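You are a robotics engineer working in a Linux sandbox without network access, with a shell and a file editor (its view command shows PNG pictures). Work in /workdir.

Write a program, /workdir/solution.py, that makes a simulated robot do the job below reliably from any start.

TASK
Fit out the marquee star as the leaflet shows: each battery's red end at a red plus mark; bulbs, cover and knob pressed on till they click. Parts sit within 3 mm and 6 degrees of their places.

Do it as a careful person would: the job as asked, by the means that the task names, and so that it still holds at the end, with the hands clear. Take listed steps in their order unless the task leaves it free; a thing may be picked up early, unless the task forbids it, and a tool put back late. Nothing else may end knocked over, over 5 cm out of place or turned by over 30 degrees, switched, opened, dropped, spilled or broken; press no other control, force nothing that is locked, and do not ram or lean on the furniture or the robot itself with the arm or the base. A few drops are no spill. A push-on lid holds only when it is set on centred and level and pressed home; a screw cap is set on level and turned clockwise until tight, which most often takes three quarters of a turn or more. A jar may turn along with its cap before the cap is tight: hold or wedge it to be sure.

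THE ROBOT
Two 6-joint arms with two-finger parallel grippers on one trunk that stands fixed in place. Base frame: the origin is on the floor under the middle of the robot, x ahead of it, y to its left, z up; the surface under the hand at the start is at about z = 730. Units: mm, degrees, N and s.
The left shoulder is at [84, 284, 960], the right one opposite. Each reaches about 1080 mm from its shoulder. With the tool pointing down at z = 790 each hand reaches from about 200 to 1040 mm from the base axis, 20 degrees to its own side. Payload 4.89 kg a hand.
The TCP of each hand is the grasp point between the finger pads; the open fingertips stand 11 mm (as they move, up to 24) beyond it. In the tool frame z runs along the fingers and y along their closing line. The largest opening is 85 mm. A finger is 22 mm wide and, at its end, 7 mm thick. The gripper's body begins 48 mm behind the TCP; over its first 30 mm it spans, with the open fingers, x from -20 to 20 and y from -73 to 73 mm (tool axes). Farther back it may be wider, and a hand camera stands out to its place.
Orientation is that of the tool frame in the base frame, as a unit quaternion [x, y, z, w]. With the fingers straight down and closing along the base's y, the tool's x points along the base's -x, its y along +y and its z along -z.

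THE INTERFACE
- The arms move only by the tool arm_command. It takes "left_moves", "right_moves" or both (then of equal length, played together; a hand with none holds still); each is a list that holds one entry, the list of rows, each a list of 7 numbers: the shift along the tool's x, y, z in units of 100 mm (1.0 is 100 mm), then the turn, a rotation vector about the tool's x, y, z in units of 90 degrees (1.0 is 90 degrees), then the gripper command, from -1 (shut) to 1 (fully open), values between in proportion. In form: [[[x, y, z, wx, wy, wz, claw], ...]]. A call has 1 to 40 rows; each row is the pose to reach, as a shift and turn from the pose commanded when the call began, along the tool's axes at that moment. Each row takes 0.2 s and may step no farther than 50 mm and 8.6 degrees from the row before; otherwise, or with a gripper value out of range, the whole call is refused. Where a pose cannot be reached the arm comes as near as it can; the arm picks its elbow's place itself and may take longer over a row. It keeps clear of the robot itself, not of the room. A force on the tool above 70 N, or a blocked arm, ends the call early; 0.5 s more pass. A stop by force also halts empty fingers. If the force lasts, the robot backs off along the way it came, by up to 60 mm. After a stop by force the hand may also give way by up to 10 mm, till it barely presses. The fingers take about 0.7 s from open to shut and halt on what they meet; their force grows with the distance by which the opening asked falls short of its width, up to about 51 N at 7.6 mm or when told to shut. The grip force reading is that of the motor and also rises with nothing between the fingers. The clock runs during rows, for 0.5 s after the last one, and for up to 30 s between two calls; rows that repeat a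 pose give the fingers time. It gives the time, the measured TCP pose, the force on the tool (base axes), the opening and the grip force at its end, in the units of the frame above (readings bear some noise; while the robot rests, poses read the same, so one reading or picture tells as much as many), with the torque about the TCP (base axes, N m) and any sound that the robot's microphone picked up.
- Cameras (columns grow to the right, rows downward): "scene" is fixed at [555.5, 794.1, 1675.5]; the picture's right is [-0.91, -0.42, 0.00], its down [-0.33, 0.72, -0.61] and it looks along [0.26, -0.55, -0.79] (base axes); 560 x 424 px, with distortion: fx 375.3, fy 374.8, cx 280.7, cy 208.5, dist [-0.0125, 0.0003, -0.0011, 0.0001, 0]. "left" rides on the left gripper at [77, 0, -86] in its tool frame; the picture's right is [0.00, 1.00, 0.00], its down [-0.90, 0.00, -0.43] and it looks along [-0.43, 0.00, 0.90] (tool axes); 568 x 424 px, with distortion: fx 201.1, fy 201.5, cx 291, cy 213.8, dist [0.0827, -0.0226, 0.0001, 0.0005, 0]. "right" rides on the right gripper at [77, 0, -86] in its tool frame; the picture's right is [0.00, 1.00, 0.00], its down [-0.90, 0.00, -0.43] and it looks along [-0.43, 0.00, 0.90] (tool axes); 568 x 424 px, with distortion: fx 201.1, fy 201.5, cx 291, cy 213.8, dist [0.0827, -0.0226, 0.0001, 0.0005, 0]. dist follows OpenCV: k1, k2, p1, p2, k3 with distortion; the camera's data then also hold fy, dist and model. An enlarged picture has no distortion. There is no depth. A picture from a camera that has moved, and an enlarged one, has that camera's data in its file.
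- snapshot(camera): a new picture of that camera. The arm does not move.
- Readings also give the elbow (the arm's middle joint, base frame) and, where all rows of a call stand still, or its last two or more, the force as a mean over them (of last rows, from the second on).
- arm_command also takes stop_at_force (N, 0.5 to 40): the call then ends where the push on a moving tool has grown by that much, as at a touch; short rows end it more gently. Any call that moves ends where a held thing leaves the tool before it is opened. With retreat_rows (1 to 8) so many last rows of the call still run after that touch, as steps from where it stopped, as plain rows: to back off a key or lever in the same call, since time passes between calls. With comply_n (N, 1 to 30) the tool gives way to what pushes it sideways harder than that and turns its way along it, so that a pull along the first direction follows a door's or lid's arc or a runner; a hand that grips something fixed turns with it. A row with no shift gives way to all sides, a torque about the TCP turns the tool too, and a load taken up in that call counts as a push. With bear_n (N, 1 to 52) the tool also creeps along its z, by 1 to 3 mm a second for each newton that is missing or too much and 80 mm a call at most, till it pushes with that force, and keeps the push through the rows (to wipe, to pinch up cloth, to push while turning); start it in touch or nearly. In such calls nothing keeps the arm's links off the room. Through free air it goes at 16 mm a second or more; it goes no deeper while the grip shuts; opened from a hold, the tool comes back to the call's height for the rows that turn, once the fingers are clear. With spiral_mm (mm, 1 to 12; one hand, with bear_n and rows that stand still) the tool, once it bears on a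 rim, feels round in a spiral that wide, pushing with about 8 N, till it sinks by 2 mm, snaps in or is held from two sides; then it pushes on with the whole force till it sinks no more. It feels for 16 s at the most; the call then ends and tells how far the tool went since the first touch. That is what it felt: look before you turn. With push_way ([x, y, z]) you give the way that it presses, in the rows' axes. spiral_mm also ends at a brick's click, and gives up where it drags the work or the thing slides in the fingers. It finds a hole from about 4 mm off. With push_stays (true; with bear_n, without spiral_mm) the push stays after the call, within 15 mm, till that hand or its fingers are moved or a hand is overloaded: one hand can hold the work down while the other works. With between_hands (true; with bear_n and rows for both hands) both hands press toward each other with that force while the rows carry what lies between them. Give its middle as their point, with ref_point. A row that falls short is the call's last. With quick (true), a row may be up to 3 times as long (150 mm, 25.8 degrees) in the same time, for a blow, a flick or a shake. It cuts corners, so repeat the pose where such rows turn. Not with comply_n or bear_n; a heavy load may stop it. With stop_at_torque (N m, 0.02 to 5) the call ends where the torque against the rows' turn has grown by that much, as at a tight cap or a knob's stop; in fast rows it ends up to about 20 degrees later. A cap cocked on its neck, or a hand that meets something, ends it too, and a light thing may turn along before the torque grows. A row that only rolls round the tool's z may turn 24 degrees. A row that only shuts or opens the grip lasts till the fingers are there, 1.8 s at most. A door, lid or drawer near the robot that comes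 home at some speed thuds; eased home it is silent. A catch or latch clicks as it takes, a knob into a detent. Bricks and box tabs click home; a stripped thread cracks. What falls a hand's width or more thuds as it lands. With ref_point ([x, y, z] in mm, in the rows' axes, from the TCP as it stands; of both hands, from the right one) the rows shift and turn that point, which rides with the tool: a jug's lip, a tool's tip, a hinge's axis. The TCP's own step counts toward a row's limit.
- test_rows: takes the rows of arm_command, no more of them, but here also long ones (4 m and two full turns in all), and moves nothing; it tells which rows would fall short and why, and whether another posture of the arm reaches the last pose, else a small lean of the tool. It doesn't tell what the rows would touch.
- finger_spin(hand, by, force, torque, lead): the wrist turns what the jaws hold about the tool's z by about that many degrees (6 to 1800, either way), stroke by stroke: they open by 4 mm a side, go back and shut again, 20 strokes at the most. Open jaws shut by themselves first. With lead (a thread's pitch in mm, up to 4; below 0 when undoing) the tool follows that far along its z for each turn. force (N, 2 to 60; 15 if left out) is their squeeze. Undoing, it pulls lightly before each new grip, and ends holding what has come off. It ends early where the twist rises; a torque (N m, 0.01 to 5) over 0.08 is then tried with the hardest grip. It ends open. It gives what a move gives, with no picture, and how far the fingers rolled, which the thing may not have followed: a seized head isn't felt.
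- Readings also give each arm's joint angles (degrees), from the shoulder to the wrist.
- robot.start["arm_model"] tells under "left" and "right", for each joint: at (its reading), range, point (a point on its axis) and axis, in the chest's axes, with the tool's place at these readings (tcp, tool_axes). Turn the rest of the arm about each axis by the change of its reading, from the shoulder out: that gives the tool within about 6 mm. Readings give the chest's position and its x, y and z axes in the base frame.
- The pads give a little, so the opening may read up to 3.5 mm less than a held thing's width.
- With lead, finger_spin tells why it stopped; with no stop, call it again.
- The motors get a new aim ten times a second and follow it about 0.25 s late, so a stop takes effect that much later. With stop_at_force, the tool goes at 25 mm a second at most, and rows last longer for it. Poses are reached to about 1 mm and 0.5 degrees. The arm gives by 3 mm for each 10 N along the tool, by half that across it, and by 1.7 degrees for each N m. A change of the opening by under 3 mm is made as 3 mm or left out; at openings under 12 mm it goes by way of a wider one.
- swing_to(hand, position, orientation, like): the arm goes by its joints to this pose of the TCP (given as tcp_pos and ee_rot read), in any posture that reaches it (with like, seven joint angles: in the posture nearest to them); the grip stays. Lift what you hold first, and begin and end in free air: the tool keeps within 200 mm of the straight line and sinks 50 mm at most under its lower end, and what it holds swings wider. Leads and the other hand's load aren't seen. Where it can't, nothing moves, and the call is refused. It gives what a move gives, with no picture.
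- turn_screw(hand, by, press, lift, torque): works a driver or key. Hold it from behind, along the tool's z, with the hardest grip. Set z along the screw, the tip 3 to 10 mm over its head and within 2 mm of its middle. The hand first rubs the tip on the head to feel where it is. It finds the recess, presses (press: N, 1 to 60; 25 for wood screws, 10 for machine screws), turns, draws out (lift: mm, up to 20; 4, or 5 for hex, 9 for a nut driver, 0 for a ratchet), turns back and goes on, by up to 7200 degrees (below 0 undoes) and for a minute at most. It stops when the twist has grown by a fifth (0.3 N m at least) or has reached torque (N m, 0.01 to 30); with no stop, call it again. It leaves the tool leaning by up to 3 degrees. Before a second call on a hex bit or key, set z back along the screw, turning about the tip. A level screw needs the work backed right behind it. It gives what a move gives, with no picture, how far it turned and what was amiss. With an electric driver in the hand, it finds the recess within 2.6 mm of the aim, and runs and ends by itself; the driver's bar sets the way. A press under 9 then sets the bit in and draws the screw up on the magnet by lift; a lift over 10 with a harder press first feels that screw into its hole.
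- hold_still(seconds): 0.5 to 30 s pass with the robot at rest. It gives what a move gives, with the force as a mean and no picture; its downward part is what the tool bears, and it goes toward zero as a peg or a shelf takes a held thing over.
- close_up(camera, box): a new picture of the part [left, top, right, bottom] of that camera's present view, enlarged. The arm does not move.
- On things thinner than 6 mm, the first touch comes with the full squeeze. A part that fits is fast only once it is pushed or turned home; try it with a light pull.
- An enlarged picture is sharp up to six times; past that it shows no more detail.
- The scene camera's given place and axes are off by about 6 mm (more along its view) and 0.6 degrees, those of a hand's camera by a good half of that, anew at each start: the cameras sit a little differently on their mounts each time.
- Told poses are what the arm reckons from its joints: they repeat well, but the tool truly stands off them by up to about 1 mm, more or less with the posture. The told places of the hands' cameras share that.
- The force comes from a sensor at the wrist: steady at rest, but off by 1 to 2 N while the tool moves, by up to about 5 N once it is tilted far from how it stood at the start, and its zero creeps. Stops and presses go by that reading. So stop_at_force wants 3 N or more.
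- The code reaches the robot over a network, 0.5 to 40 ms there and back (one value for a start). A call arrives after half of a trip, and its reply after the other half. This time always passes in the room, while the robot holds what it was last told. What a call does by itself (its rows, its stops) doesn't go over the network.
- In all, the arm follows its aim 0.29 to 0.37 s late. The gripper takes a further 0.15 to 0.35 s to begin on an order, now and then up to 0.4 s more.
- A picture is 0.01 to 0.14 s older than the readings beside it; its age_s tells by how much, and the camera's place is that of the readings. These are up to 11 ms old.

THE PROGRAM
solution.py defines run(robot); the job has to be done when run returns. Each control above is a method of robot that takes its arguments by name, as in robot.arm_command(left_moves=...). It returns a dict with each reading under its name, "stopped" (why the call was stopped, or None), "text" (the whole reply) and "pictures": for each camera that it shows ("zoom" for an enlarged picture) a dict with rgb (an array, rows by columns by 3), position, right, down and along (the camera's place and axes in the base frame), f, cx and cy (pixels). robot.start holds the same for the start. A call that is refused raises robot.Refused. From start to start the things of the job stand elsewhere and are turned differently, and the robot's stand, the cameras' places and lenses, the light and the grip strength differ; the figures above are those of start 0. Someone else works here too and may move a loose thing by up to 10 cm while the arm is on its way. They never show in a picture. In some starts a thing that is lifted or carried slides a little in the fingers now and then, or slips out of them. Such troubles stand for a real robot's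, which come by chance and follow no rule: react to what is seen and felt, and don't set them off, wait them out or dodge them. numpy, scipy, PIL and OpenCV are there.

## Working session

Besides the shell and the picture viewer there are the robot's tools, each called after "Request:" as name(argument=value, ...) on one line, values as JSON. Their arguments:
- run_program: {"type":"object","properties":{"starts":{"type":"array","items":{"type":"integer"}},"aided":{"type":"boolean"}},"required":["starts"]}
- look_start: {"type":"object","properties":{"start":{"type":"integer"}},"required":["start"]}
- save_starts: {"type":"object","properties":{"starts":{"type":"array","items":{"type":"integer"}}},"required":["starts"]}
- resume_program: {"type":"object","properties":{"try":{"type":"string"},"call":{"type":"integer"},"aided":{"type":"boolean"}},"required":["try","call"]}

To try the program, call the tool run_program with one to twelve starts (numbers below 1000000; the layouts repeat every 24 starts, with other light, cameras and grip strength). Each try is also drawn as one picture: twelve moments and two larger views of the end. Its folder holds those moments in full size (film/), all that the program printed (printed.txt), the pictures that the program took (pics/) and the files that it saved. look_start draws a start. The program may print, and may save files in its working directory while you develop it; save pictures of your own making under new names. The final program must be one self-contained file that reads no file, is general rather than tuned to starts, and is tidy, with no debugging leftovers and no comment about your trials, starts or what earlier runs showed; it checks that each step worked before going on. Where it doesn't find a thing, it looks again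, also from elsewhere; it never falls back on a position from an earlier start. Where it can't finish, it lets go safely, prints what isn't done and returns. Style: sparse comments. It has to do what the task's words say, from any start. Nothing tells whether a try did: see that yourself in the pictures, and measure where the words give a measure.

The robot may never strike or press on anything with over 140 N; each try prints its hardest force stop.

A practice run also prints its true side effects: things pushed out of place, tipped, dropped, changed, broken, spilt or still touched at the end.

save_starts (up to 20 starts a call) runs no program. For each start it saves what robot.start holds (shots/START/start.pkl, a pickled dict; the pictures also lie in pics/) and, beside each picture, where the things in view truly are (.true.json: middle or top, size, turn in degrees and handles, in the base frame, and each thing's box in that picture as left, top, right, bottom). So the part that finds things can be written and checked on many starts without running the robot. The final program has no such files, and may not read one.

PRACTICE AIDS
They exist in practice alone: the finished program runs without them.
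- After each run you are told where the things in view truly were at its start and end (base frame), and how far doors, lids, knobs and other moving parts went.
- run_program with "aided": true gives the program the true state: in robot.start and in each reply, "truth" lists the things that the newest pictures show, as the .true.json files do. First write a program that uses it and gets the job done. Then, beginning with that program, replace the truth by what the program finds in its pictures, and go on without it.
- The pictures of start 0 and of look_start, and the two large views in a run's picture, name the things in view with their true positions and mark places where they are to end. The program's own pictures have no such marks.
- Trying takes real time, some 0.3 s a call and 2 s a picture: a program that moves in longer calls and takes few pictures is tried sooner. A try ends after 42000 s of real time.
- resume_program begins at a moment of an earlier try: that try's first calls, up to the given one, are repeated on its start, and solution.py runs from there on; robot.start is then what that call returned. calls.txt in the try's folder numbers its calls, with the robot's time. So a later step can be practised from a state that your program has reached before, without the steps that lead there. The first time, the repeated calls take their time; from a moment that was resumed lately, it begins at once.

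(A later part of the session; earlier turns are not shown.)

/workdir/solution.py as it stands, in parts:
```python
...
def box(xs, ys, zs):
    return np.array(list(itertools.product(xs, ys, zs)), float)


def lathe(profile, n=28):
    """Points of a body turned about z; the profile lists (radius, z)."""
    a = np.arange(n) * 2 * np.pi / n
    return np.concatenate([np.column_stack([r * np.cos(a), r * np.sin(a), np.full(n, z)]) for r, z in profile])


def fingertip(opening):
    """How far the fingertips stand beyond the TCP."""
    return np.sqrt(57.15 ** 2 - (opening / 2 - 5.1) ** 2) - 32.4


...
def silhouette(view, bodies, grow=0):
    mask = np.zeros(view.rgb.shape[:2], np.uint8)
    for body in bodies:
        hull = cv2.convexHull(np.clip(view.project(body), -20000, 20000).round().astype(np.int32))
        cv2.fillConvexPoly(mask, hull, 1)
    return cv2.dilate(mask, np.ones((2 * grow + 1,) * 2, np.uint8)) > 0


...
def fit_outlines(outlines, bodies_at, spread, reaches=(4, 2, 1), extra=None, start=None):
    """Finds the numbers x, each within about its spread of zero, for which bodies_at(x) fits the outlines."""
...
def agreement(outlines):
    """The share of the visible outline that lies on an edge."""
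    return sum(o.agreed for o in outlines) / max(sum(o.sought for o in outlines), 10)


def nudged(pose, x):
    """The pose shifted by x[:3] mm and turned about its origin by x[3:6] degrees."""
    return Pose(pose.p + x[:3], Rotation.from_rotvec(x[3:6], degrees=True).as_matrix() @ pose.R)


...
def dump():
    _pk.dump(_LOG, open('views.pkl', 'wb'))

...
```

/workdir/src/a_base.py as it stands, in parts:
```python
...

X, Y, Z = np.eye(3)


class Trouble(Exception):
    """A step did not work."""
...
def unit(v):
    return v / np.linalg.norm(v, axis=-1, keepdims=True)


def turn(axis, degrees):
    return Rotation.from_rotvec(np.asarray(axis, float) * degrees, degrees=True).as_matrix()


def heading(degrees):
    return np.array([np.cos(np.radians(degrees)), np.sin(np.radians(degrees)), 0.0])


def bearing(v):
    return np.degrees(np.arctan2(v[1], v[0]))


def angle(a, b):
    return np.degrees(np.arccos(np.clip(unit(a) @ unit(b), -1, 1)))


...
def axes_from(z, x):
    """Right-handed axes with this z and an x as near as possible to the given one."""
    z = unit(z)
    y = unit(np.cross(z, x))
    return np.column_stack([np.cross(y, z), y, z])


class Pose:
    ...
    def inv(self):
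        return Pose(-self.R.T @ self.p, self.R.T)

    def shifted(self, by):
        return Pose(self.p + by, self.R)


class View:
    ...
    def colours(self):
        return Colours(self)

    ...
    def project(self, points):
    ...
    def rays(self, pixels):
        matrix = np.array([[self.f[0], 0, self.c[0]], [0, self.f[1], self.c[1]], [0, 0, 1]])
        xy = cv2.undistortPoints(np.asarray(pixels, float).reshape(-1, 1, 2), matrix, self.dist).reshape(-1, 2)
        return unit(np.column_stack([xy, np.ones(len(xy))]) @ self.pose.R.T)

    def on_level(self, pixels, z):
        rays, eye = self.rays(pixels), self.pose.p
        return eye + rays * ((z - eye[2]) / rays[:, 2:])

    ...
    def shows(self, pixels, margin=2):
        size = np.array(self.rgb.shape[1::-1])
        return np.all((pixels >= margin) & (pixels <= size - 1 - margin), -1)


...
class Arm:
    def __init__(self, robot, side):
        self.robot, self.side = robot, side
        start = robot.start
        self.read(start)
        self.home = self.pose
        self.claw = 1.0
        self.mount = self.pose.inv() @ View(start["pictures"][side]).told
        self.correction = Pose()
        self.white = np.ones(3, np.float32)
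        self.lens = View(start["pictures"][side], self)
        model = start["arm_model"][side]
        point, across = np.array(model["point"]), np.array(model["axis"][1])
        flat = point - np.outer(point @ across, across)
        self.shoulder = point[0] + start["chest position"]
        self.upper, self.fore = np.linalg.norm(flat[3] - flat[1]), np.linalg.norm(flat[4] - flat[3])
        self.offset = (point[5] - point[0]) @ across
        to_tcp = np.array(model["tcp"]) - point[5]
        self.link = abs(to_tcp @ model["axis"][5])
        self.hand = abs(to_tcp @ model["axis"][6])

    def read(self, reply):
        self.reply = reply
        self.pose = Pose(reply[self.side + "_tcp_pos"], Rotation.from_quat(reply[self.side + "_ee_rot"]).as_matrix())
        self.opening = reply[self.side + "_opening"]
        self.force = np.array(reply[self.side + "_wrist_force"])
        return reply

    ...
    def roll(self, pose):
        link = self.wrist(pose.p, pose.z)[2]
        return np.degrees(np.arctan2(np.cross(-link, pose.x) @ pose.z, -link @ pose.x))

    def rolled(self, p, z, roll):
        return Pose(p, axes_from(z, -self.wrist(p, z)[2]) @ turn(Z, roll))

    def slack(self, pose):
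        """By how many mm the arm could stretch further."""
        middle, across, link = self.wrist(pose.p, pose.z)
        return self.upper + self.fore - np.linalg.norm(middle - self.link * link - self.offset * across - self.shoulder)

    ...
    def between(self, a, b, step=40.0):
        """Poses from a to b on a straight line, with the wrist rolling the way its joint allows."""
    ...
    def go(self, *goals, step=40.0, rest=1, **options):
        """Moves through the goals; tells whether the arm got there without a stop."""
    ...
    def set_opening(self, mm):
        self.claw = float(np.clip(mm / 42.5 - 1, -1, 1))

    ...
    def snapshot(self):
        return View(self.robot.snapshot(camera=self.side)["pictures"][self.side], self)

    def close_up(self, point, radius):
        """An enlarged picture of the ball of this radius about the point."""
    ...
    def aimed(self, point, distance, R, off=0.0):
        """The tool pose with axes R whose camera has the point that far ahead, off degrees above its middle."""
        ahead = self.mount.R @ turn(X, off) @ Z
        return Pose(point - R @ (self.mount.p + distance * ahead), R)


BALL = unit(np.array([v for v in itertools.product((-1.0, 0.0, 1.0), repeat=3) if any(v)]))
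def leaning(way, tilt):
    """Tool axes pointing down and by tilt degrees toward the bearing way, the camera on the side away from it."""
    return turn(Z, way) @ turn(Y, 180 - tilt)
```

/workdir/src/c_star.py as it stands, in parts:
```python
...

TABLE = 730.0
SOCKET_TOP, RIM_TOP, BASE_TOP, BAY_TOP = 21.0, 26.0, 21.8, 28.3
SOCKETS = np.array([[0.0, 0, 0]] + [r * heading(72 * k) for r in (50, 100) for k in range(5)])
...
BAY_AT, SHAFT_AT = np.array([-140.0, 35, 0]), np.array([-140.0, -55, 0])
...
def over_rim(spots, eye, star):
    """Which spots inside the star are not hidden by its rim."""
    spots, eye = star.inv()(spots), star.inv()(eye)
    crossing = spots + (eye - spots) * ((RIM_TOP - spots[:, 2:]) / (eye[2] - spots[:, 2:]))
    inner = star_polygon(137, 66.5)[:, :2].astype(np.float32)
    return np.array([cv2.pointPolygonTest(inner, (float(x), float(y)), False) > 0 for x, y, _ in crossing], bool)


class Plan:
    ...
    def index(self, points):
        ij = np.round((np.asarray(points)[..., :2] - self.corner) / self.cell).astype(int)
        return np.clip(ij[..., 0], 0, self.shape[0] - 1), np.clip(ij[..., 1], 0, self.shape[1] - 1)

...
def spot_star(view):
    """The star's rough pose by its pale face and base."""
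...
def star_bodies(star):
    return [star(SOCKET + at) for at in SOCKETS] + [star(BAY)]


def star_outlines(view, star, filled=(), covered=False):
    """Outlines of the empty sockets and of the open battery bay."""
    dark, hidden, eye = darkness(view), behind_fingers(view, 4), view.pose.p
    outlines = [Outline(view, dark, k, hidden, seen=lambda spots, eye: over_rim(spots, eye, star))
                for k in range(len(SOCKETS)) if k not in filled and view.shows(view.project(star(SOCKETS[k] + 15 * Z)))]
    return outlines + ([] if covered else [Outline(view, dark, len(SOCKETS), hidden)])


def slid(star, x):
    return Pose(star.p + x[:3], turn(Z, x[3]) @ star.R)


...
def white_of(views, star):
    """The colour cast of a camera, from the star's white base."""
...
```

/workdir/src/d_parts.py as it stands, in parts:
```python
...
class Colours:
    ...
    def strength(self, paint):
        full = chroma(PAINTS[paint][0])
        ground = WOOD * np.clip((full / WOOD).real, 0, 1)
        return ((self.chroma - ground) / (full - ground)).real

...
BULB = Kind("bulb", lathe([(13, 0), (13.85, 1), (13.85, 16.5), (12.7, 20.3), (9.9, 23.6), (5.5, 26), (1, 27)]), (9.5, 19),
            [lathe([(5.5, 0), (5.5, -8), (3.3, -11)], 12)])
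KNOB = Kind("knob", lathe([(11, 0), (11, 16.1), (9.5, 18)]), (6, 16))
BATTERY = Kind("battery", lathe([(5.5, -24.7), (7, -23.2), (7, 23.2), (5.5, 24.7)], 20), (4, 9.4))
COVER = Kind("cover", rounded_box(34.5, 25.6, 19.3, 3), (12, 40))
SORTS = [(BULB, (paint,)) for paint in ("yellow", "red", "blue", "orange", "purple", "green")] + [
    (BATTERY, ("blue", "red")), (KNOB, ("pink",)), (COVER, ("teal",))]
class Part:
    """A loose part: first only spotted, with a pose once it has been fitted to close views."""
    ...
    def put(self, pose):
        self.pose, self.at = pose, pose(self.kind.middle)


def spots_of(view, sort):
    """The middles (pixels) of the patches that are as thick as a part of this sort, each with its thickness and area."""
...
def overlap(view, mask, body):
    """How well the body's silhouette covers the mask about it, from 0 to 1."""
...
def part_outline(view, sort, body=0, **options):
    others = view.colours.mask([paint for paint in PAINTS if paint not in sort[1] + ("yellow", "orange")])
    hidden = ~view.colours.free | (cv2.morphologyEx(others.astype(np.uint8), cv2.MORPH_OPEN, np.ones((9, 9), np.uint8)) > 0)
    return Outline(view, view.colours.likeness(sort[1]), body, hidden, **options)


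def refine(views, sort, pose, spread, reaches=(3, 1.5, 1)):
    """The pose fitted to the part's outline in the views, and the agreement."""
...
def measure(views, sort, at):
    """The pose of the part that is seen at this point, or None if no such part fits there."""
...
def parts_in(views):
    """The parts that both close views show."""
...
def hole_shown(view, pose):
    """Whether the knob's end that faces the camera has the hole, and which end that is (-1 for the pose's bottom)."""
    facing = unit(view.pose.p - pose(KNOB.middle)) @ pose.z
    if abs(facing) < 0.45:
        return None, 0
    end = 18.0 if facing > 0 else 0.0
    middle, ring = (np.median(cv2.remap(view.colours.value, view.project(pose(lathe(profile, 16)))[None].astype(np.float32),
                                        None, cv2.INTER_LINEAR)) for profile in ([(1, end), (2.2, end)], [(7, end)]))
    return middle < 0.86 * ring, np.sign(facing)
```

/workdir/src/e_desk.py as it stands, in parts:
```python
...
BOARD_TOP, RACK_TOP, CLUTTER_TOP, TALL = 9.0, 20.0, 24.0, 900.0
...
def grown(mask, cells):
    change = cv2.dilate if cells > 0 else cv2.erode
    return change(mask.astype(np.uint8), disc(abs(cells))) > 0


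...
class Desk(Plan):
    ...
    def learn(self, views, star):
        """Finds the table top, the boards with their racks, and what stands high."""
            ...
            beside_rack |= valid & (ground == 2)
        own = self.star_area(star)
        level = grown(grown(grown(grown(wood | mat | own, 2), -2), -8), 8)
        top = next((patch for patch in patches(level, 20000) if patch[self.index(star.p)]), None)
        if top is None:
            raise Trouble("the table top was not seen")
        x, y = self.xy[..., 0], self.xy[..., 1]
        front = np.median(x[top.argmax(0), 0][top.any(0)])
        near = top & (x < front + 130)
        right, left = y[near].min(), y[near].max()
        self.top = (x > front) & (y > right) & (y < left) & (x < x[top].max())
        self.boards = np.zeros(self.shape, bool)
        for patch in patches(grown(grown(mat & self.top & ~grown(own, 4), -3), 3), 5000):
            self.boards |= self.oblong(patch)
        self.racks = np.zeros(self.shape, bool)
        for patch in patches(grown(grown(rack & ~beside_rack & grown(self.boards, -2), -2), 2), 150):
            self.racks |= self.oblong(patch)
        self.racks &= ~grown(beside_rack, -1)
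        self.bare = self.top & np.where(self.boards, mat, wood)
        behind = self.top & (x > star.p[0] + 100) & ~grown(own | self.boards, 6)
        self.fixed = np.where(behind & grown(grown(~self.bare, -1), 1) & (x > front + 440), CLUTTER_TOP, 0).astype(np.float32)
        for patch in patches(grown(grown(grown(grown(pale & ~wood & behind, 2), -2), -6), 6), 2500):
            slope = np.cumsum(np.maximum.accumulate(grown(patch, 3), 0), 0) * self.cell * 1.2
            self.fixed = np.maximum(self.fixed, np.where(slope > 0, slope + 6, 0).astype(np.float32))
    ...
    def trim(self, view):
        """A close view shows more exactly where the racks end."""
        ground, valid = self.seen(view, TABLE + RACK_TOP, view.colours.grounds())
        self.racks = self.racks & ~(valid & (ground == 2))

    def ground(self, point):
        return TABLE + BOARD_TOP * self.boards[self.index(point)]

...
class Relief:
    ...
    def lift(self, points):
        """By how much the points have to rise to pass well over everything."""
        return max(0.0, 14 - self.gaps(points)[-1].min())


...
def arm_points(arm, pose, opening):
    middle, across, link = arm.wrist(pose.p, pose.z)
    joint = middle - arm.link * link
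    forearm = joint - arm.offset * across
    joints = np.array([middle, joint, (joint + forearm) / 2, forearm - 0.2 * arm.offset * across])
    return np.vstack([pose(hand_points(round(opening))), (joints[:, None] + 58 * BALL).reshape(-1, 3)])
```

View /workdir/tmp/a.png

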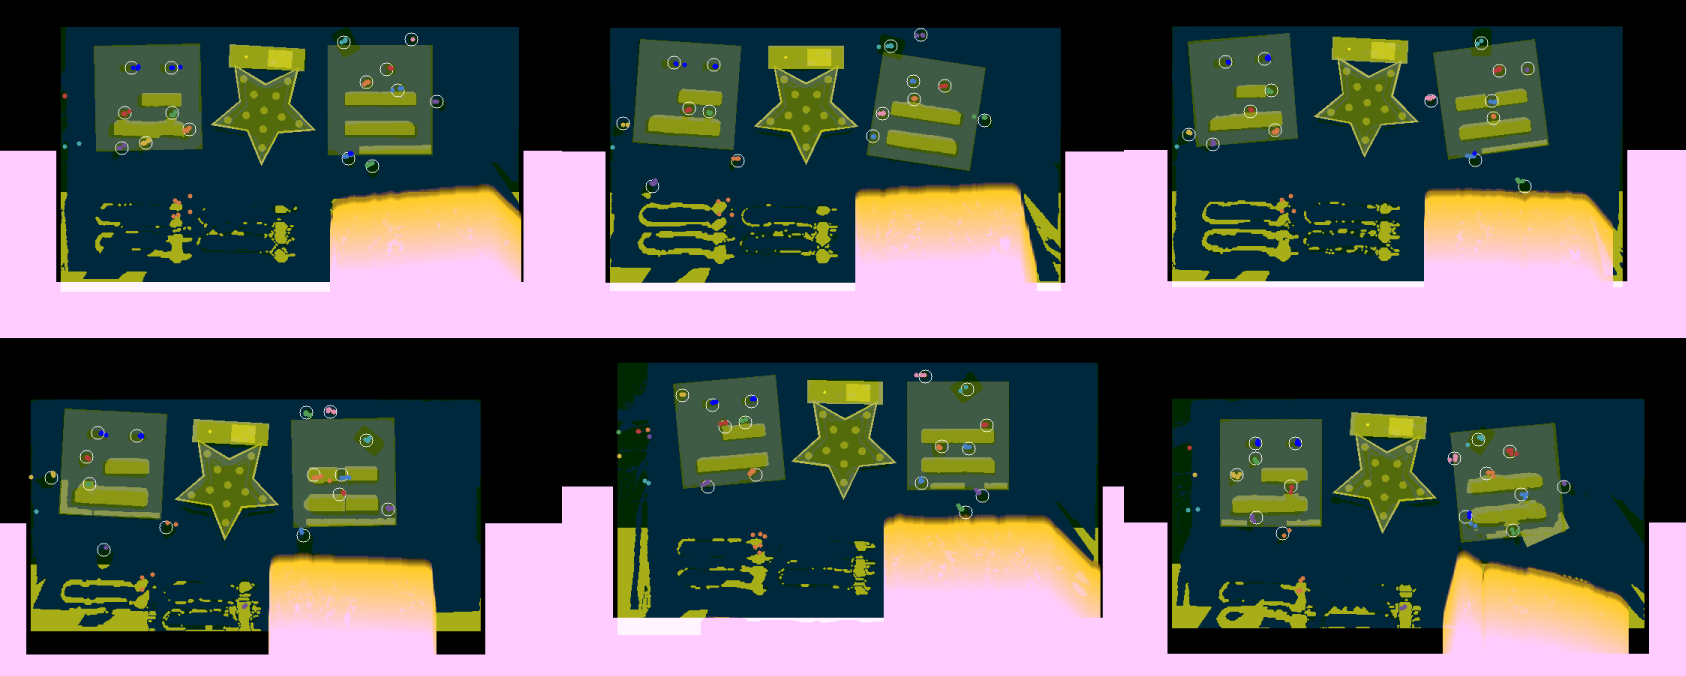

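```bash
cd /workdir; python3 - <<'E'
s=open('src/e_desk.py').read()
s=s.replace("rack & ~beside_rack & grown(self.boards, -2)","rack & ~beside_rack & ~mat & grown(self.boards, -2)")
s=s.replace('''        near = top & (x < front + 130)
        right, left = y[near].min(), y[near].max()
''','''        near = top[(x[:, 0] > front + 20) & (x[:, 0] < front + 260)]
        right, left = np.median(y[0, near.argmax(1)]), np.median(y[0, ::-1][near[:, ::-1].argmax(1)])
''')
open('src/e_desk.py','w').write(s)
s=open('src/d_parts.py').read()
old=s[s.index("    middle, ring = (np.median"):]
s=s.replace(old,'''    value = cv2.blur(view.colours.value, (3, 3))
    middle, ring = (cv2.remap(value, view.project(pose(lathe([(r, end) for r in radii], 16)))[None].astype(np.float32), None,
                              cv2.INTER_LINEAR) for radii in ((1, 2, 3, 4), (7,)))
    return np.percentile(middle, 10) < 0.9 * np.percentile(ring, 30), np.sign(facing)
''')
open('src/d_parts.py','w').write(s)
E
cat > src/f_plan.py <<'E'


# ---------------------------------------------------------------- seats and grips

ARM_COLOURS = ("red", "blue", "orange", "purple", "green")
SLOT_X = 11.5
GAP = 4.5


class Seat:
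    def __init__(self, name, sort, pose, socket=None):
        self.name, self.sort, self.kind, self.pose, self.socket = name, sort, sort[0], pose, socket
        self.done = False


def leaflet_steps(colours, plus_sides):
    """The seats in the star's frame, step by step."""
    bulbs = [Seat(f"{place} {paint} bulb", (BULB, (paint,)), Pose(at + SOCKET_TOP * Z), k) for k, (at, paint, place) in
             enumerate(zip(SOCKETS, colours, ["middle"] + ["inner"] * 5 + ["outer"] * 5))]
    batteries = [Seat(f"{place} battery", (BATTERY, ("blue", "red")),
                      Pose(BAY_AT + (x, 0, BASE_TOP + 7), axes_from(side * Y, -Z)))
                 for place, x, side in zip(("far", "near"), (SLOT_X, -SLOT_X), plus_sides)]
    knob = Seat("knob", (KNOB, ("pink",)), Pose(SHAFT_AT + BASE_TOP * Z))
    cover = Seat("cover", (COVER, ("teal",)), Pose(BAY_AT + BASE_TOP * Z, turn(Z, 90)))
    return [bulbs[:1], bulbs[1:6], bulbs[6:], batteries, [knob, cover]]


def plus_sides(views, star):
    """Toward which side of the star the red plus mark lies in the far and in the near slot."""
    def redness(x, y):
        spots = star(box((x - 3, x + 3), (y - 3, y + 3), (BASE_TOP,)) + BAY_AT)
        pixels = [(view, view.project(spots).round().astype(int)) for view in views]
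        return sum(view.colours.strength("red")[uv[:, 1], uv[:, 0]].mean() for view, uv in pixels if view.shows(uv).all())
    return [1 if redness(x, 19) > redness(x, -19) else -1 for x in (SLOT_X, -SLOT_X)]


class Grip:
    """The tool's pose in a part's frame: tilted from the part's axis, with the fingertips depth mm past a point on it."""

    def __init__(self, width, height, tilt, depth, flip=False, cost=0.0, spin=0):
        R = leaning(spin, tilt) @ turn(Z, 180 * flip)
        self.tool = Pose(height * Z - (fingertip(width) - depth) * R[:, 2], R)
        self.width, self.cost = width, cost


def seating_grips(kind):
    """Grips in which a part can go into its seat."""
    if kind is BATTERY:
        return [Grip(14, 0, tilt, 3 - abs(tilt - 90) / 12, flip, abs(tilt - 90) / 4) for tilt in (90, 78, 102) for flip in (0, 1)]
    if kind is COVER:
        return [Grip(width, 10, tilt, 3 - tilt / 8, cost=cost + tilt / 8, spin=spin)
                for width, spin, cost in ((51, 0, 0), (69, 90, 1.5)) for tilt in (0, 15)]
    width = 27.5 if kind is BULB else 22
    return [Grip(width, 11, 35, 5), Grip(width, 11, 25, 5, cost=0.5)]


def moving_grips(kind):
    """Grips in which a part can be laid down elsewhere."""
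    if kind not in (BULB, KNOB):
        return seating_grips(kind)
    width = 27.5 if kind is BULB else 22
    return [Grip(width, 9, tilt, depth - abs(tilt - 90) / 15, flip, (5.5 - depth) / 3 + abs(tilt - 90) / 50)
            for tilt in (90, 70, 110, 55, 125) for depth in (5.5, 3) for flip in (0, 1)] + [
        Grip(width, 11, tilt, 5, cost=0.5) for tilt in (0, 20, 35)]


def alike(kind, pose, step=12):
    """The poses in which a part looks the same."""
    if kind is COVER:
        return [pose, pose @ Pose(R=turn(Z, 180))]
    level = Pose(pose.p, axes_from(pose.z, -Z if abs(pose.z[2]) < 0.99 else X))
    return [level @ Pose(R=turn(Z, spin)) for spin in range(0, 360, step)]


def posture_cost(arm, pose):
    """Grows toward the ends of the arm's reach; None beyond them or with the fingers too flat."""
    if pose.z[2] > -0.4 or abs(pose.y[2]) > 0.45 or not arm.reaches(pose):
        return None
    return 4 * abs(pose.y[2]) + max(0, 50 - arm.slack(pose)) / 30 + max(0, abs(arm.roll(pose)) - 120) / 60


def best_pose(arm, poses, opening, relief, enough=7):
    """The pose with the most room and the easiest posture: (cost, room, pose), or None."""
    best = None
    for pose in poses:
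        cost = posture_cost(arm, pose)
        if cost is not None and (best is None or cost - enough < best[0]):
            room = relief.room(arm_points(arm, pose, opening))
            cost -= min(room, enough) + min(room, 17) / 20
            if best is None or cost < best[0]:
                best = (cost, room, pose)
    return best


def seat_poses(seat, star):
    pose = star @ seat.pose
    return [pose] if seat.kind is BATTERY else alike(seat.kind, pose)


def standoff(kind):
    """How far above its seat a part is let go."""
    return {BULB: 4.5, BATTERY: 3.2, KNOB: 5.0, COVER: 3.5}[kind]


def seating(arm, seat, star, tool, width, relief):
    """The best tool pose for setting in a part that is held with the tool so placed in its frame."""
    poses = [(pose @ tool).shifted(standoff(seat.kind) * Z) for pose in seat_poses(seat, star)]
    best = best_pose(arm, poses, width + 4, relief)
    return best if best and best[1] > -6 else None


def picking(arm, kind, pose, grip, relief):
    return best_pose(arm, [p @ grip.tool for p in alike(kind, pose)], grip.width + 2 * GAP, relief)


def resting(kind, spot, yaw, upright):
    """The pose of a part that rests on the ground at this spot."""
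    if upright:
        return Pose(spot, turn(Z, yaw))
    R = axes_from(heading(yaw), -Z)
    return Pose(spot + kind.body[:, 0].max() * Z - R @ kind.middle, R)
E
cat > src/g_job.py <<'E'


# ---------------------------------------------------------------- the job

class Job:
    def __init__(self, robot):
        self.robot = robot
        self.arms = [Arm(robot, "left"), Arm(robot, "right")]
        self.desk = Desk()
        self.star, self.steps, self.parts, self.decoys = None, [], [], []
        self.busy = None

    @property
    def seats(self):
        return [seat for step in self.steps for seat in step]

    def seated(self):
        return [seat for seat in self.seats if seat.done]

    def relief(self, without=None):
        bodies = [(self.star @ seat.pose)(seat.kind.body) for seat in self.seated()]
        for part in self.parts + self.decoys:
            if part is not without and part.pose:
                bodies += [part.pose(piece) for piece in part.kind.pieces]
            elif part is not without:
                radius = {COVER: 38, BATTERY: 20}.get(part.kind, 16)
                bodies.append(lathe([(radius, -14), (radius, 8), (radius - 6, 18)], 12) + part.at)
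        return self.desk.relief(self.star, bodies)

    # ------------------------------------------------------------ moving about

    def parking(self, arm):
        return Pose([470, 0.9 * arm.shoulder[1], 960], leaning(0, 0))

    def use(self, arm):
        """Sends the other arm out of the way."""
        if self.busy not in (None, arm):
            self.travel(self.busy, self.parking(self.busy))
        self.busy = arm

    def route(self, arm, goals, load):
        """Poses through the goals, raised so that hand and load pass over everything, or None."""
        relief = self.relief()
        way = [arm.pose]
        for goal in goals:
            way += arm.between(way[-1], goal, 25)
        for k, pose in enumerate(way[1:-1], 1):
            inward = unit((arm.shoulder - pose.p) * (1, 1, 0))
            way[k] = arm.rolled(pose.p + 1.2 * max(0, 12 - arm.slack(pose)) * inward, pose.z, arm.roll(pose))
        points = [np.vstack([arm_points(arm, pose, arm.opening), pose(load)]) for pose in way]
        lifts = np.array([relief.lift(p) for p in points])
        lifts[[0, -1]] = np.where(lifts[[0, -1]] > 200, 0, lifts[[0, -1]])
        if lifts.max() > 200:
            return None
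        lifts = ndimage.maximum_filter1d(lifts, 3, mode="nearest")
        lifts = np.minimum(np.maximum.accumulate(lifts), np.maximum.accumulate(lifts[::-1])[::-1])
        way = [pose.shifted(lift * Z) for pose, lift in zip(way, lifts)]
        return way[int(lifts[0] < 1):] + (goals[-1:] if lifts[-1] else [])

    def travel(self, arm, goal, load=np.zeros((0, 3))):
        if self.star is None:
            way = [goal]
        else:
            clear = Pose([self.star.p[0] - 130, self.star.p[1] + arm.shoulder[1] / 2, TABLE + 110], leaning(0, 0))
            clear = arm.rolled(clear.p, clear.z, (arm.roll(arm.pose) + arm.roll(goal)) / 2)
            way = self.route(arm, [goal], load) or self.route(arm, [clear, goal], load)
            if way is None:
                raise Trouble("no free way")
        if not arm.go(*way, rest=2):
            raise Trouble(f"stopped on the way: {arm.reply['stopped']}")
        if np.linalg.norm(arm.pose.p - goal.p) > 8:
            raise Trouble("the arm fell short")

    def vantage(self, arm, point, sight, distance, offs=(-6, 8, 24), like=None):
        """A free tool pose from which the camera sees the point about along the line of sight."""
        relief, like = self.relief(), like or arm.pose
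        options = []
        for way, tilt, off in itertools.product(range(-180, 180, 30), range(-30, 51, 10), offs):
            pose = arm.aimed(point, distance, leaning(way, tilt), off)
            miss = angle(point - pose(arm.mount.p), sight)
            if miss < 50:
                options.append((miss + angle(pose.x, like.x) / 12 + abs(tilt) / 10, len(options), pose))
        for _, _, pose in sorted(options):
            if arm.reaches(pose) and relief.lift(arm_points(arm, pose, 85)) == 0:
                return pose
        raise Trouble("no place to look from")

    # ------------------------------------------------------------ looking about

    def find_star(self):
        for (x, y), arm in itertools.product(((700, 100), (780, -80), (780, 280), (620, 0)), self.arms):
            goal = Pose([x, y + arm.shoulder[1] / 6, 990], leaning(0, 10))
            self.use(arm)
            self.travel(arm, goal)
            view = arm.snapshot()
            star = spot_star(view)
            if star:
                outlines = self.landmarks(view, star)
                x = fit_outlines(outlines, lambda x: self.landmark_bodies(slid(star, x)), [20, 20, 1, 8], (9, 6, 3, 2))
                if agreement(outlines) > 0.55:
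                    self.star = slid(star, x)
                    return
        raise Trouble("the star was not found")

    def landmark_bodies(self, star):
        return star_bodies(star) + [(star @ seat.pose)(seat.kind.body) for seat in self.seated()]

    def landmarks(self, view, star, held=()):
        """Outlines of the empty sockets, the bay and the parts that are in place."""
        seated, first = self.seated(), len(SOCKETS) + 1
        bodies = self.landmark_bodies(star)
        outlines = star_outlines(view, star, [seat.socket for seat in seated], any(seat.kind is COVER for seat in seated))
        for k, seat in enumerate(seated):
            if seat.kind is not BATTERY and view.shows(view.project(bodies[first + k].mean(0))):
                seen = (lambda spots, eye: over_rim(spots, eye, star)) if seat.kind is BULB else None
                outlines.append(part_outline(view, seat.sort, first + k, seen=seen))
        hidden = silhouette(view, held, 8)
        distance = [np.linalg.norm(body.mean(0) - view.pose.p) for body in bodies]
        for outline in outlines:
            nearer = [bodies[k] for k in range(first, len(bodies)) if distance[k] < distance[outline.body]]
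            outline.hidden = outline.hidden | hidden | silhouette(view, nearer, 3)
        return outlines

    def track_star(self, view, held=()):
        """Fits the star's pose to a close view; tells whether it was found there."""
        star = Pose([*self.star.p[:2], view.arm.level], self.star.R)
        for reaches in ((4, 2, 1), (9, 6, 3, 1.5, 1)):
            outlines = self.landmarks(view, star, held)
            x = fit_outlines(outlines, lambda x: self.landmark_bodies(slid(star, x)), [10, 10, 0.5, 4], reaches)
            if agreement(outlines) > 0.6 and sum(o.agreed for o in outlines) > 40:
                self.star = slid(star, x)
                return True
        return False

    def calibrate(self, arm):
        """Takes the star from several sides to learn how the hand's camera sits."""
        self.use(arm)
        middle, views = self.star([-45, 0, 20]), []
        ahead = bearing(middle - arm.shoulder)
        for way, tilt, off in ((0, 15, 22), (90, 10, 20), (0, 35, -3), (-90, 10, 20), (-150, -25, 5)):
            poses = (arm.aimed(middle, 240, turn(heading(ahead + 90), -more) @ leaning(ahead + way, tilt), off)
                     for more in (0, 10, 20, 30))
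            pose = next((pose for pose in poses if arm.reaches(pose)), None)
            if pose:
                self.travel(arm, pose)
                views.append(arm.close_up(middle, 115))
        star, agreed = calibrate(arm, views, self.star) if len(views) > 2 else (None, 0)
        if agreed < 0.6:
            raise Trouble(f"the {arm.side} camera could not be calibrated")
        self.star, arm.level, arm.white = star, star.p[2], white_of(views, star)
        return views

    def overview(self, arm, nudge=0):
        """Wide pictures of the arm's side of the table."""
        self.use(arm)
        arm.grip(85)
        side, views = np.sign(arm.shoulder[1]), []
        for ahead, out, tilt in ((-20, 70, 12), (0, 330, 18), (-130, 330 + 70 * (side > 0), 0)):
            pose = Pose([self.star.p[0] + ahead - 40 + nudge, self.star.p[1] + side * (out - nudge), TABLE + 250], leaning(0, tilt))
            while not arm.reaches(pose):
                pose = pose.shifted(-20 * X)
            self.travel(arm, pose)
            views.append(arm.snapshot())
        return views

    def note(self, views, afresh=False):
        """Adds the parts that the views show to those that are known."""
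        if afresh:
            self.parts = []
        for sort in SORTS:
            spots = [(view.on_level(uv, TABLE + 21)[0], -view.rays(uv)[0, 2], thickness, area)
                     for view in views for uv, thickness, area in spots_of(view, sort)]
            for at, steep, thickness, _ in sorted(spots, key=lambda spot: -spot[1]):
                known = [(p.at, 30 / steep) for p in self.parts if p.sort == sort] + [(p.at, 25) for p in self.decoys if p.sort == sort]
                known += [(self.star(seat.pose.p), 32 / steep) for seat in self.seated() if sort[1][0] in seat.sort[1]]
                if self.desk.top[self.desk.index(at)] and all(np.hypot(*(at - p)[:2]) > r for p, r in known):
                    doubt = 3 * (self.desk.fixed[self.desk.index(at)] > 0) + 4 * (steep < 0.65)
                    self.parts.append(Part(sort, at, -doubt - (sort[0] is BULB) * max(0, 13 - thickness)))

    def survey(self, nudge=0):
        arms = sorted(self.arms, key=lambda arm: arm is not self.busy)
        self.note([view for arm in arms for view in self.overview(arm, nudge)], afresh=True)

    def prepare(self):
        self.find_star()
        close, wide = [], []
        for arm in sorted(self.arms, key=lambda arm: arm is not self.busy):
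            close += self.calibrate(arm)
            wide += self.overview(arm)
        self.desk.learn(wide, self.star)
        self.steps = leaflet_steps(("yellow",) + 2 * ARM_COLOURS, plus_sides(close, self.star))
        self.note(wide)

    def nearest_arm(self, point):
        return min(self.arms, key=lambda arm: np.linalg.norm(point - arm.shoulder) - 60 * (arm is self.busy))

    def inspect(self, part):
        """Measures a part, and its neighbours, from two sides; tells whether it was there."""
        arm = self.nearest_arm(part.at)
        self.use(arm)
        if arm.opening < 80:
            arm.grip(85)
        radius = 85 if part.kind is COVER else 65
        ahead = unit((part.at - arm.shoulder) * (1, 1, 0))
        self.travel(arm, self.vantage(arm, part.at, -Z, 185, like=Pose(R=leaning(bearing(ahead), 0))))
        views = [arm.close_up(part.at, radius)]
        if not spots_of(views[0], part.sort):
            self.parts.remove(part)
            self.note([arm.snapshot()])
            return False
        sight = turn(np.cross(ahead, Z), 32) @ unit(part.at - views[0].pose.p)
        self.travel(arm, self.vantage(arm, part.at, sight, 185))
        views.append(arm.close_up(part.at, radius))
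        self.desk.trim(views[0])
        found = []
        for other in parts_in(views):
            whole = all(view.shows(view.project(other.at + (40 if other.kind is COVER else 17) * BALL)).all() for view in views)
            if whole and not any(np.linalg.norm(other.at - (self.star @ s.pose)(s.kind.middle)) < 14 for s in self.seated()):
                pose = measure(views, other.sort, other.at)
                if pose and all(np.linalg.norm(pose(other.kind.middle) - p.at) > 11 for p in found):
                    other.put(pose)
                    found.append(other)
        same = min((p for p in found if p.sort == part.sort), key=lambda p: np.linalg.norm(p.at - part.at), default=None)
        self.parts = [p for p in self.parts if p is not part and
                      all(np.hypot(*(p.at - q.at)[:2]) > (30 if p.sort == q.sort else 14) for q in found)]
        self.parts += [part if p is same else p for p in found]
        if same is None:
            self.decoys.append(part)
            return False
        part.put(same.pose)
        if part.kind is KNOB:
            self.orient_knob(arm, part, views)
        if part.kind is COVER and part.pose.z[2] < 0:
            part.put(part.pose @ Pose(2 * COVER.middle, turn(X, 180)))
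        return True

    def orient_knob(self, arm, part, views):
        """Finds out at which end the knob's hole is."""
        seen = [hole_shown(view, part.pose) for view in views]
        for axis in sorted((part.pose.z, -part.pose.z), key=lambda axis: -axis @ (part.at - arm.shoulder)):
            if not any(end for _, end in seen):
                self.travel(arm, self.vantage(arm, part.at, unit(axis - 0.9 * Z), 170))
                seen = [hole_shown(arm.close_up(part.at, 30), part.pose)]
        hole, end = next(((hole, end) for hole, end in seen[::-1] if end), (None, 0))
        if not end:
            raise Trouble("the knob's ends were not seen")
        if hole == (end > 0):
            part.put(part.pose @ Pose(2 * KNOB.middle, turn(X, 180)))

    def fetchable(self, seat):
        """A measured part for the seat."""
        surveys = 0
        for _ in range(12):
            parts = [part for part in self.parts if part.sort == seat.sort]
            if parts:
                part = max(parts, key=lambda p: p.rating - 2 * p.failures - np.linalg.norm(p.at - self.star.p) / 200)
                if self.inspect(part):
                    return part
            elif surveys < 3:
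                self.decoys = self.decoys if surveys == 0 else []
                self.survey((0, -70, 60)[surveys])
                surveys += 1
        raise Trouble("no such part was found")

    # ------------------------------------------------------------ picking and laying

    def useful_grips(self, seat, relief):
        """The arms and grips that can fill the seat, with the cost of it."""
        options = [(arm, grip, seating(arm, seat, self.star, grip.tool, grip.width, relief))
                   for arm in self.arms for grip in seating_grips(seat.kind)]
        options = [(best[0] + grip.cost, arm, grip) for arm, grip, best in options if best]
        if not options:
            raise Trouble("its place is out of reach")
        least = min(cost for cost, _, _ in options)
        return [(cost - least, arm, grip) for cost, arm, grip in options]

    def choose_pick(self, part, seat):
        """The arm, grip and tool pose to take a part with, and whether it can go straight to its seat."""
        relief = self.relief(without=part)
        options = [(cost, arm, grip, True) for cost, arm, grip in self.useful_grips(seat, relief)]
        options += [(3.5 + grip.cost, arm, grip, False) for arm in self.arms for grip in moving_grips(part.kind)]
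        best = None
        for cost, arm, grip, direct in options:
            if best is None or cost - 8 < best[0]:
                pick = picking(arm, part.kind, part.pose, grip, relief)
                cost += 0.5 * (arm is not self.busy)
                if pick and pick[1] > -8 and (best is None or cost + pick[0] < best[0]):
                    best = (cost + pick[0], arm, grip, pick[2], direct)
        if best is None:
            raise Trouble("it cannot be gripped where it lies")
        return best[1:]

    def pick(self, arm, part, grip, tool):
        """Takes the part; gives its pose in the tool's frame."""
        self.use(arm)
        arm.set_opening(min(85, grip.width + 2 * GAP))
        above = (34 if part.kind is BULB else 30) * Z
        self.travel(arm, tool.shifted(above))
        view = arm.close_up(part.at, 55 if part.kind is COVER else 36)
        pose, agreed = refine([view], part.sort, part.pose, [1.5, 1.5, 0.4, 1, 1, 2])
        if agreed < 0.45:
            raise Trouble("it is not where it was")
        at = pose(part.kind.middle)
        tool = tool.shifted(at - part.at)
        part.put(part.pose.shifted(at - part.at))
        arm.go(tool.shifted(above))
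        if not arm.go(tool, step=5, stop_at_force=6) and np.linalg.norm(arm.pose.p - tool.p) > 2.5:
            raise Trouble("the fingers met something")
        held = arm.pose.inv() @ part.pose
        arm.grip(0 if grip.width < 20 else grip.width - 9)
        if not grip.width - 5 < arm.opening < grip.width + 3:
            raise Trouble("the grip missed")
        self.parts.remove(part)
        arm.holding = grip.width
        if not arm.go(arm.pose.shifted(25 * Z), step=10):
            raise Trouble("it was lost in lifting")
        return self.centred(part.kind, held)

    @staticmethod
    def centred(kind, held):
        """The pose in the tool's frame once the pads have squared the part between them."""
        middle = held(kind.middle) * (1, 0, 1)
        R = axes_from(held.z * (1, 0, 1), (held.x if kind is COVER else np.cross(Y, held.z)))
        if kind is COVER:
            R = axes_from(R[:, 2], min((X, -X, Y, -Y), key=lambda axis: angle(axis, held.x)))
        return Pose(middle - R @ kind.middle, R)

    def check_hold(self, arm, part, held):
        """The part's pose in the tool's frame as the camera shows it."""
        if arm.opening < arm.holding - 5:
            raise Trouble("it slipped out")
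        view = arm.close_up((arm.pose @ held)(part.kind.middle), 45 if part.kind is COVER else 32)
        mask, tool = view.colours.mask(part.paints), view.tool
        about, back = held @ Pose(part.kind.middle), Pose(-part.kind.middle)

        def moved(x):
            return nudged(about, x) @ back

        def fitted(start, spread):
            outline = part_outline(view, part.sort)
            x = fit_outlines([outline], lambda x: [(tool @ moved(x))(part.kind.body)], spread, (3, 1.5, 1, 0.6), start=start)
            return x, agreement([outline])

        x, agreed = fitted(None, [1.2, 0.5, 1.2, 0.5, 3, 0.5])
        if agreed < 0.8 or np.linalg.norm(x[:3]) > 1.5 or abs(x[4]) > 3:
            slides = [np.array([dx, 0, dz, 0, pitch, 0.0]) for dx in (-8, -4, 0, 4, 8) for dz in (-4, 0, 4, 8) for pitch in range(-30, 31, 10)]
            slides.sort(key=lambda s: -overlap(view, mask, (tool @ moved(s))(part.kind.body)))
            x, agreed = max((fitted(start, [8, 0.5, 8, 0.5, 30, 0.5]) for start in [x] + slides[:2]), key=lambda fit: fit[1])
        print("   hold", np.round(x, 1), round(agreed, 2), arm.opening)
        if agreed < 0.45:
            raise Trouble("it sits badly in the fingers")
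        return moved(x)

    def release(self, arm, width):
        arm.grip(min(85, max(arm.opening + 3.5, width + 4)))
        arm.holding = None
        arm.go(arm.pose.shifted(8 * Z), step=4, rest=0)
        arm.go(arm.pose.shifted(25 * Z), rest=0)

    def lay_down(self, arm, part, held, seat):
        """Lays the held part on a free spot, turned so that it can be taken from there to its seat."""
        kind, desk, relief = part.kind, self.desk, self.relief()
        useful = sorted(self.useful_grips(seat, relief), key=lambda option: option[0])[:4]
        flat = (relief.heights[0] == TABLE + BOARD_TOP * desk.boards) & desk.top & (grown(desk.boards, -2) | ~grown(desk.boards, 2))
        free = ndimage.distance_transform_edt(flat) * desk.cell - (20 if kind is COVER else 0)
        inland = ndimage.distance_transform_edt(desk.top) * desk.cell
        cost = (np.maximum(0, 45 - free) * 8 + np.maximum(0, 110 - inland) * 4 + np.linalg.norm(desk.xy - arm.pose.p[:2], axis=2) / 2
                + np.abs(desk.xy[..., 1] - self.star.p[1]) / 3 + desk.xy[..., 0] / 4)
        cost, spots = np.where((free > 24) & (inland > 45), cost, np.inf)[::8, ::8], desk.xy[::8, ::8].reshape(-1, 2)
        tool, best = held.inv(), None
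        for k in np.argsort(cost.ravel())[:250]:
            base = cost.ravel()[k] / 100
            if not np.isfinite(base) or (best and base - 16 > best[0]):
                break
            spot = np.append(spots[k], desk.ground(spots[k]) + arm.level - TABLE)
            for yaw, upright in itertools.product(range(0, 360, 20), {COVER: (True,), KNOB: (True, False)}.get(kind, (False,))):
                rest = resting(kind, spot, yaw, upright)
                drop = best_pose(arm, [rest @ tool, rest @ Pose(R=turn(Z, 180)) @ tool], arm.holding + 8, relief)
                if drop is None or drop[1] < 2:
                    continue
                for extra, other, grip in useful:
                    take = best_pose(other, [rest @ grip.tool], grip.width + 2 * GAP, relief)
                    if take and take[1] > 2:
                        total = base + drop[0] + take[0] + extra + 0.5 * (other is not arm)
                        if best is None or total < best[0]:
                            best = (total, drop[2])
        if best is None:
            raise Trouble("there is no spot to lay it down")
        self.travel(arm, best[1].shifted(22 * Z), held(kind.solid))
        held = self.check_hold(arm, part, held)
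        lowest = (best[1] @ held)(kind.solid)[:, 2].min()
        goal = best[1].shifted((desk.ground((best[1] @ held).p) + arm.level - TABLE - lowest) * Z)
        arm.go(goal.shifted(5 * Z), step=8, rest=0)
        arm.go(goal.shifted(-1.2 * Z), step=1.5, stop_at_force=3)
        part.put(arm.pose @ held)
        self.release(arm, arm.holding + 4)
        self.parts.append(part)

    # ------------------------------------------------------------ setting in

    def set_in(self, arm, part, held, seat):
        """Brings the held part to its seat and lets go of it there."""
        kind, relief = part.kind, self.relief()
        best = seating(arm, seat, self.star, held.inv(), arm.holding, relief)
        if best is None:
            return self.lay_down(arm, part, held, seat)
        spin = (self.star @ seat.pose).inv() @ best[2].shifted(-standoff(kind) * Z) @ held
        for attempt in range(3):
            lookout = (self.star @ seat.pose @ spin @ held.inv()).shifted(48 * Z)
            aside = lookout.shifted(-(35 if kind is COVER else 15) * unit(lookout.x * (1, 1, 0)))
            self.travel(arm, aside if arm.reaches(aside) else lookout, held(kind.solid))
            held = self.check_hold(arm, part, held)
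            if not self.track_star(arm.close_up(self.star(seat.pose.p), 75), [(arm.pose @ held)(p) for p in kind.pieces]):
                raise Trouble("the star is not where it was")
            home = self.star @ seat.pose @ spin @ held.inv()
            entry = {BULB: 14, KNOB: 15}.get(kind, 10)
            arm.go(home.shifted((entry + 22) * Z), home.shifted((entry + 3) * Z), step=12)
            arm.go(home.shifted(entry * Z))
            arm.go(home.shifted((standoff(kind) - 0.5) * Z), step=1.5, rest=2, stop_at_force=8)
            height = arm.pose.p[2] - home.p[2]
            print("   set", np.round(arm.pose.p - home.p, 1), arm.force, arm.reply["stopped"], arm.reply.get("sound"))
            if height < standoff(kind) + 2:
                return self.release(arm, arm.holding)
            arm.go(arm.pose.shifted(20 * Z), step=10)
        raise Trouble("it does not go in")

    def press(self, arm, seat):
        """Presses a part home with the shut fingertips."""
        top = self.star(seat.pose(seat.kind.body)[:, 2].max() * Z + seat.pose.p * (1, 1, 0))
        tip, relief, poses = fingertip(0), self.relief(), []
        for tilt, way in itertools.product((0, 15, 25, 35), range(0, 360, 15)):
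            R = leaning(way, tilt)
            poses.append(Pose(top - R @ (9.5 * (tilt > 0), 0, tip - 0.5 * (tilt > 0)), R))
        costs = [(posture_cost(arm, pose), pose) for pose in poses]
        costs = [(cost + angle(pose.z, -Z) / 30 + angle(pose.y, arm.pose.y) / 100, k) for k, (cost, pose) in enumerate(costs) if cost is not None]
        pose = next((poses[k] for _, k in sorted(costs) if relief.room(arm_points(arm, poses[k], 0)) > 3), None)
        if pose is None:
            raise Trouble("it cannot be pressed")
        arm.set_opening(0)
        self.travel(arm, pose.shifted(22 * Z))
        arm.go(pose.shifted(10 * Z), rest=0)
        for dz in np.arange(6, -14, -2.0):
            arm.go(pose.shifted(dz * Z), step=2, rest=2)
            print("   press", dz, np.round(arm.pose.p - pose.p, 1), arm.force, arm.reply["stopped"], [l for l in arm.reply["text"].split("\n") if "sound" in l or "click" in l])
            if arm.force[2] > 45 or "click" in arm.reply["text"]:
                break
        arm.go(pose.shifted(25 * Z), step=10, rest=0)
        seat.done = True

    def fill(self, seat):
        for _ in range(3):
            part = self.fetchable(seat)
            arm, grip, tool, direct = self.choose_pick(part, seat)
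            print("  pick", arm.side, direct, np.round(part.at), np.round(part.pose.z, 2), np.round(tool.z, 2))
            held = self.pick(arm, part, grip, tool)
            if direct:
                self.set_in(arm, part, held, seat)
                if part not in self.parts:
                    return self.press(arm, seat)
            else:
                self.lay_down(arm, part, held, seat)

    def work(self):
        self.prepare()
        for seat in self.seats:
            print(seat.name)
            self.fill(seat)
        self.travel(self.busy, self.parking(self.busy))


def run(robot):
    Job(robot).work()
E
python3 - <<'E'
s=open('/workdir/src/a_base.py').read()
s=s.replace('''        self.claw = 1.0
''','''        self.claw, self.holding, self.level = 1.0, None, TABLE
''').replace("        self.home = self.pose\n","")
s=s.replace("X, Y, Z = np.eye(3)\n","X, Y, Z = np.eye(3)\nTABLE = 730.0\n")
open('/workdir/src/a_base.py','w').write(s)
s=open('/workdir/src/c_star.py').read().replace("TABLE = 730.0\n","")
open('/workdir/src/c_star.py','w').write(s)
E
cat > src/dev.py <<'E'


import pickle as _pk, traceback as _tb, sys as _sys, time as _time
np.set_printoptions(precision=2, suppress=True, linewidth=200)
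_LOG, _N, _JOB = [], [0], []
def keep(tag, v, **kw):
    _LOG.append(dict(tag=tag, png=cv2.imencode('.jpg', v.rgb, [cv2.IMWRITE_JPEG_QUALITY, 95, cv2.IMWRITE_JPEG_SAMPLING_FACTOR, cv2.IMWRITE_JPEG_SAMPLING_FACTOR_444])[1], told=(v.told.p, v.told.R), f=v.f, c=v.c, dist=v.dist, side=v.arm.side if v.arm else None,
                     opening=v.opening, mount=(v.arm.mount.p, v.arm.mount.R) if v.arm else None, white=v.arm.white if v.arm else None, call=_N[0],
                     corr=(v.arm.correction.p, v.arm.correction.R) if v.arm else None, **kw))
    return v
class _Robot:
    def __init__(s, r): s._r, s.start, s.Refused, s.truth = r, r.start, r.Refused, None
    def __getattr__(s, n):
        def f(**kw):
            _N[0] += 1
            out = getattr(s._r, n)(**kw)
            s.truth = out.get('truth')
            if n == 'arm_command':
                extra = [l for l in out['text'].split('\n') if not l.startswith(('t:', 'left_', 'right_', 'chest', 'left joints', 'right joints', 'truth'))]
                if extra or out['stopped']: print('    [%d] t=%.0f %s %s' % (_N[0], out['t'], _sys._getframe(3).f_code.co_name, extra))
            return out
        return f
def _wrap(name):
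    old = getattr(Arm, name)
    def f(self, *a, **k):
        v = old(self, *a, **k); j = _JOB[0]
        return keep(_sys._getframe(1).f_code.co_name, v, args=a, truth=self.robot.truth, star=j.star and (j.star.p, j.star.R), done=[s.name for s in j.seated()])
    setattr(Arm, name, f)
_wrap('snapshot'); _wrap('close_up')
_init = Job.__init__
def _ji(self, robot):
    _JOB.append(self); _init(self, robot)
Job.__init__ = _ji
_fill = Job.fill
def _jf(self, seat):
    print('== %s [call %d, view %d]' % (seat.name, _N[0], len(_LOG))); return _fill(self, seat)
Job.fill = _jf
_run = run
def run(robot):
    t = _time.time()
    try: _run(_Robot(robot))
    except Exception: print(_tb.format_exc()[-900:])
    finally:
        print('real', round(_time.time() - t), 'cpu', round(_time.process_time()), 'views', len(_LOG))
        _pk.dump(_LOG, open('views.pkl', 'wb'))
E
sed -i '/print(seat.name)/d' src/g_job.py
printf '#!/bin/bash\ncd /workdir\nif [ "$1" = final ]; then cat src/[a-z]_*.py > solution.py; else cat src/[a-z]_*.py src/dev.py > solution.py; fi\npython3 -m py_compile solution.py\n' > build.sh; chmod +x build.sh; ./build.sh
```

```text
(no output)
```

Request:
run_program(starts=[0], aided=true)

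```text
start 0: the program ran to its end; ended at 87 s after 46 calls; force stops 0; side effects: star right is still touched; picture: runs/009_start0/film.png
truly, at the start (base frame, mm): marquee star middle [799.0, 100.0, 747.0], turned -90.0 degrees; star battery middle [699.0, -145.0, 750.0], turned -90.0 degrees; star battery middle [699.0, -250.0, 750.0], turned -90.0 degrees; marquee bulb middle [861.0, -367.0, 744.0], turned -36.0 degrees; marquee bulb middle [831.0, 485.0, 753.0], turned -111.0 degrees; marquee bulb middle [785.0, -135.0, 758.0], turned -90.0 degrees; marquee bulb middle [906.0, 545.0, 753.0], turned -37.0 degrees; marquee bulb middle [865.0, -135.0, 758.0], turned -90.0 degrees; marquee bulb middle [740.0, 413.0, 753.0], turned -111.0 degrees; marquee bulb middle [784.0, -265.0, 753.0], turned 46.0 degrees; marquee bulb middle [741.0, 622.0, 744.0], turned 125.0 degrees; marquee bulb middle [979.0, -325.0, 744.0], turned -6.0 degrees; marquee bulb middle [740.0, 367.0, 753.0], turned 149.0 degrees; marquee bulb middle [884.0, 221.0, 744.0], turned 60.0 degrees; battery cover middle [665.0, 344.0, 748.0], turned 25.0 degrees; dimmer knob middle [627.0, 267.0, 741.0], turned 125.0 degrees
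truly, at the end (base frame, mm): marquee star middle [799.0, 100.0, 747.0], turned -90.0 degrees; star battery middle [699.0, -145.0, 750.0], turned -90.0 degrees; star battery middle [699.0, -250.0, 750.0], turned -90.0 degrees; marquee bulb middle [861.0, -367.0, 744.0], turned -36.0 degrees; marquee bulb middle [831.0, 485.0, 753.0], turned -111.0 degrees; marquee bulb middle [785.0, -135.0, 758.0], turned -90.0 degrees; marquee bulb middle [906.0, 545.0, 753.0], turned -37.0 degrees; marquee bulb middle [865.0, -135.0, 758.0], turned -90.0 degrees; marquee bulb middle [740.0, 413.0, 753.0], turned -111.0 degrees; marquee bulb middle [784.0, -265.0, 753.0], turned 46.0 degrees; marquee bulb middle [741.0, 622.0, 744.0], turned 125.0 degrees; marquee bulb middle [979.0, -325.0, 744.0], turned -6.0 degrees; marquee bulb middle [740.0, 367.0, 753.0], turned 149.0 degrees; marquee bulb middle [884.0, 221.0, 744.0], turned 60.0 degrees; battery cover middle [665.0, 344.0, 748.0], turned 25.0 degrees; dimmer knob middle [627.0, 267.0, 741.0], turned 125.0 degrees
== middle yellow bulb [call 38, view 17]
  pick right False [ 856. -371.  742.] [-0.59 -0.81  0.02] [ 0.32 -0.26 -0.91]
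    [46] t=87 pick ["stopped in row 8 (right hand): the force on the tool changed by as much as was asked; the commanded pose now lies on the row's line, as far along as the tool got"]
Traceback (most recent call last):
  File "solution.py", line 1478, in run
    try: _run(_Robot(robot))
         ~~~~^^^^^^^^^^^^^^^
  File "solution.py", line 1437, in run
    Job(robot).work()
    ~~~~~~~~~~~~~~~^^
  File "solution.py", line 1432, in work
    self.fill(seat)
    ~~~~~~~~~^^^^^^
  File "solution.py", line 1473, in _jf
    print('== %s [call %d, view %d]' % (seat.name, _N[0], len(_LOG))); return _fill(self, seat)
                                                                              ~~~~~^^^^^^^^^^^^
  File "solution.py", line 1421, in fill
    held = self.pick(arm, part, grip, tool)
  File "solution.py", line 1274, in pick
    raise Trouble("the fingers met something")
<run_path>.Trouble: the fingers met something

real 74 cpu 7 views 20
```

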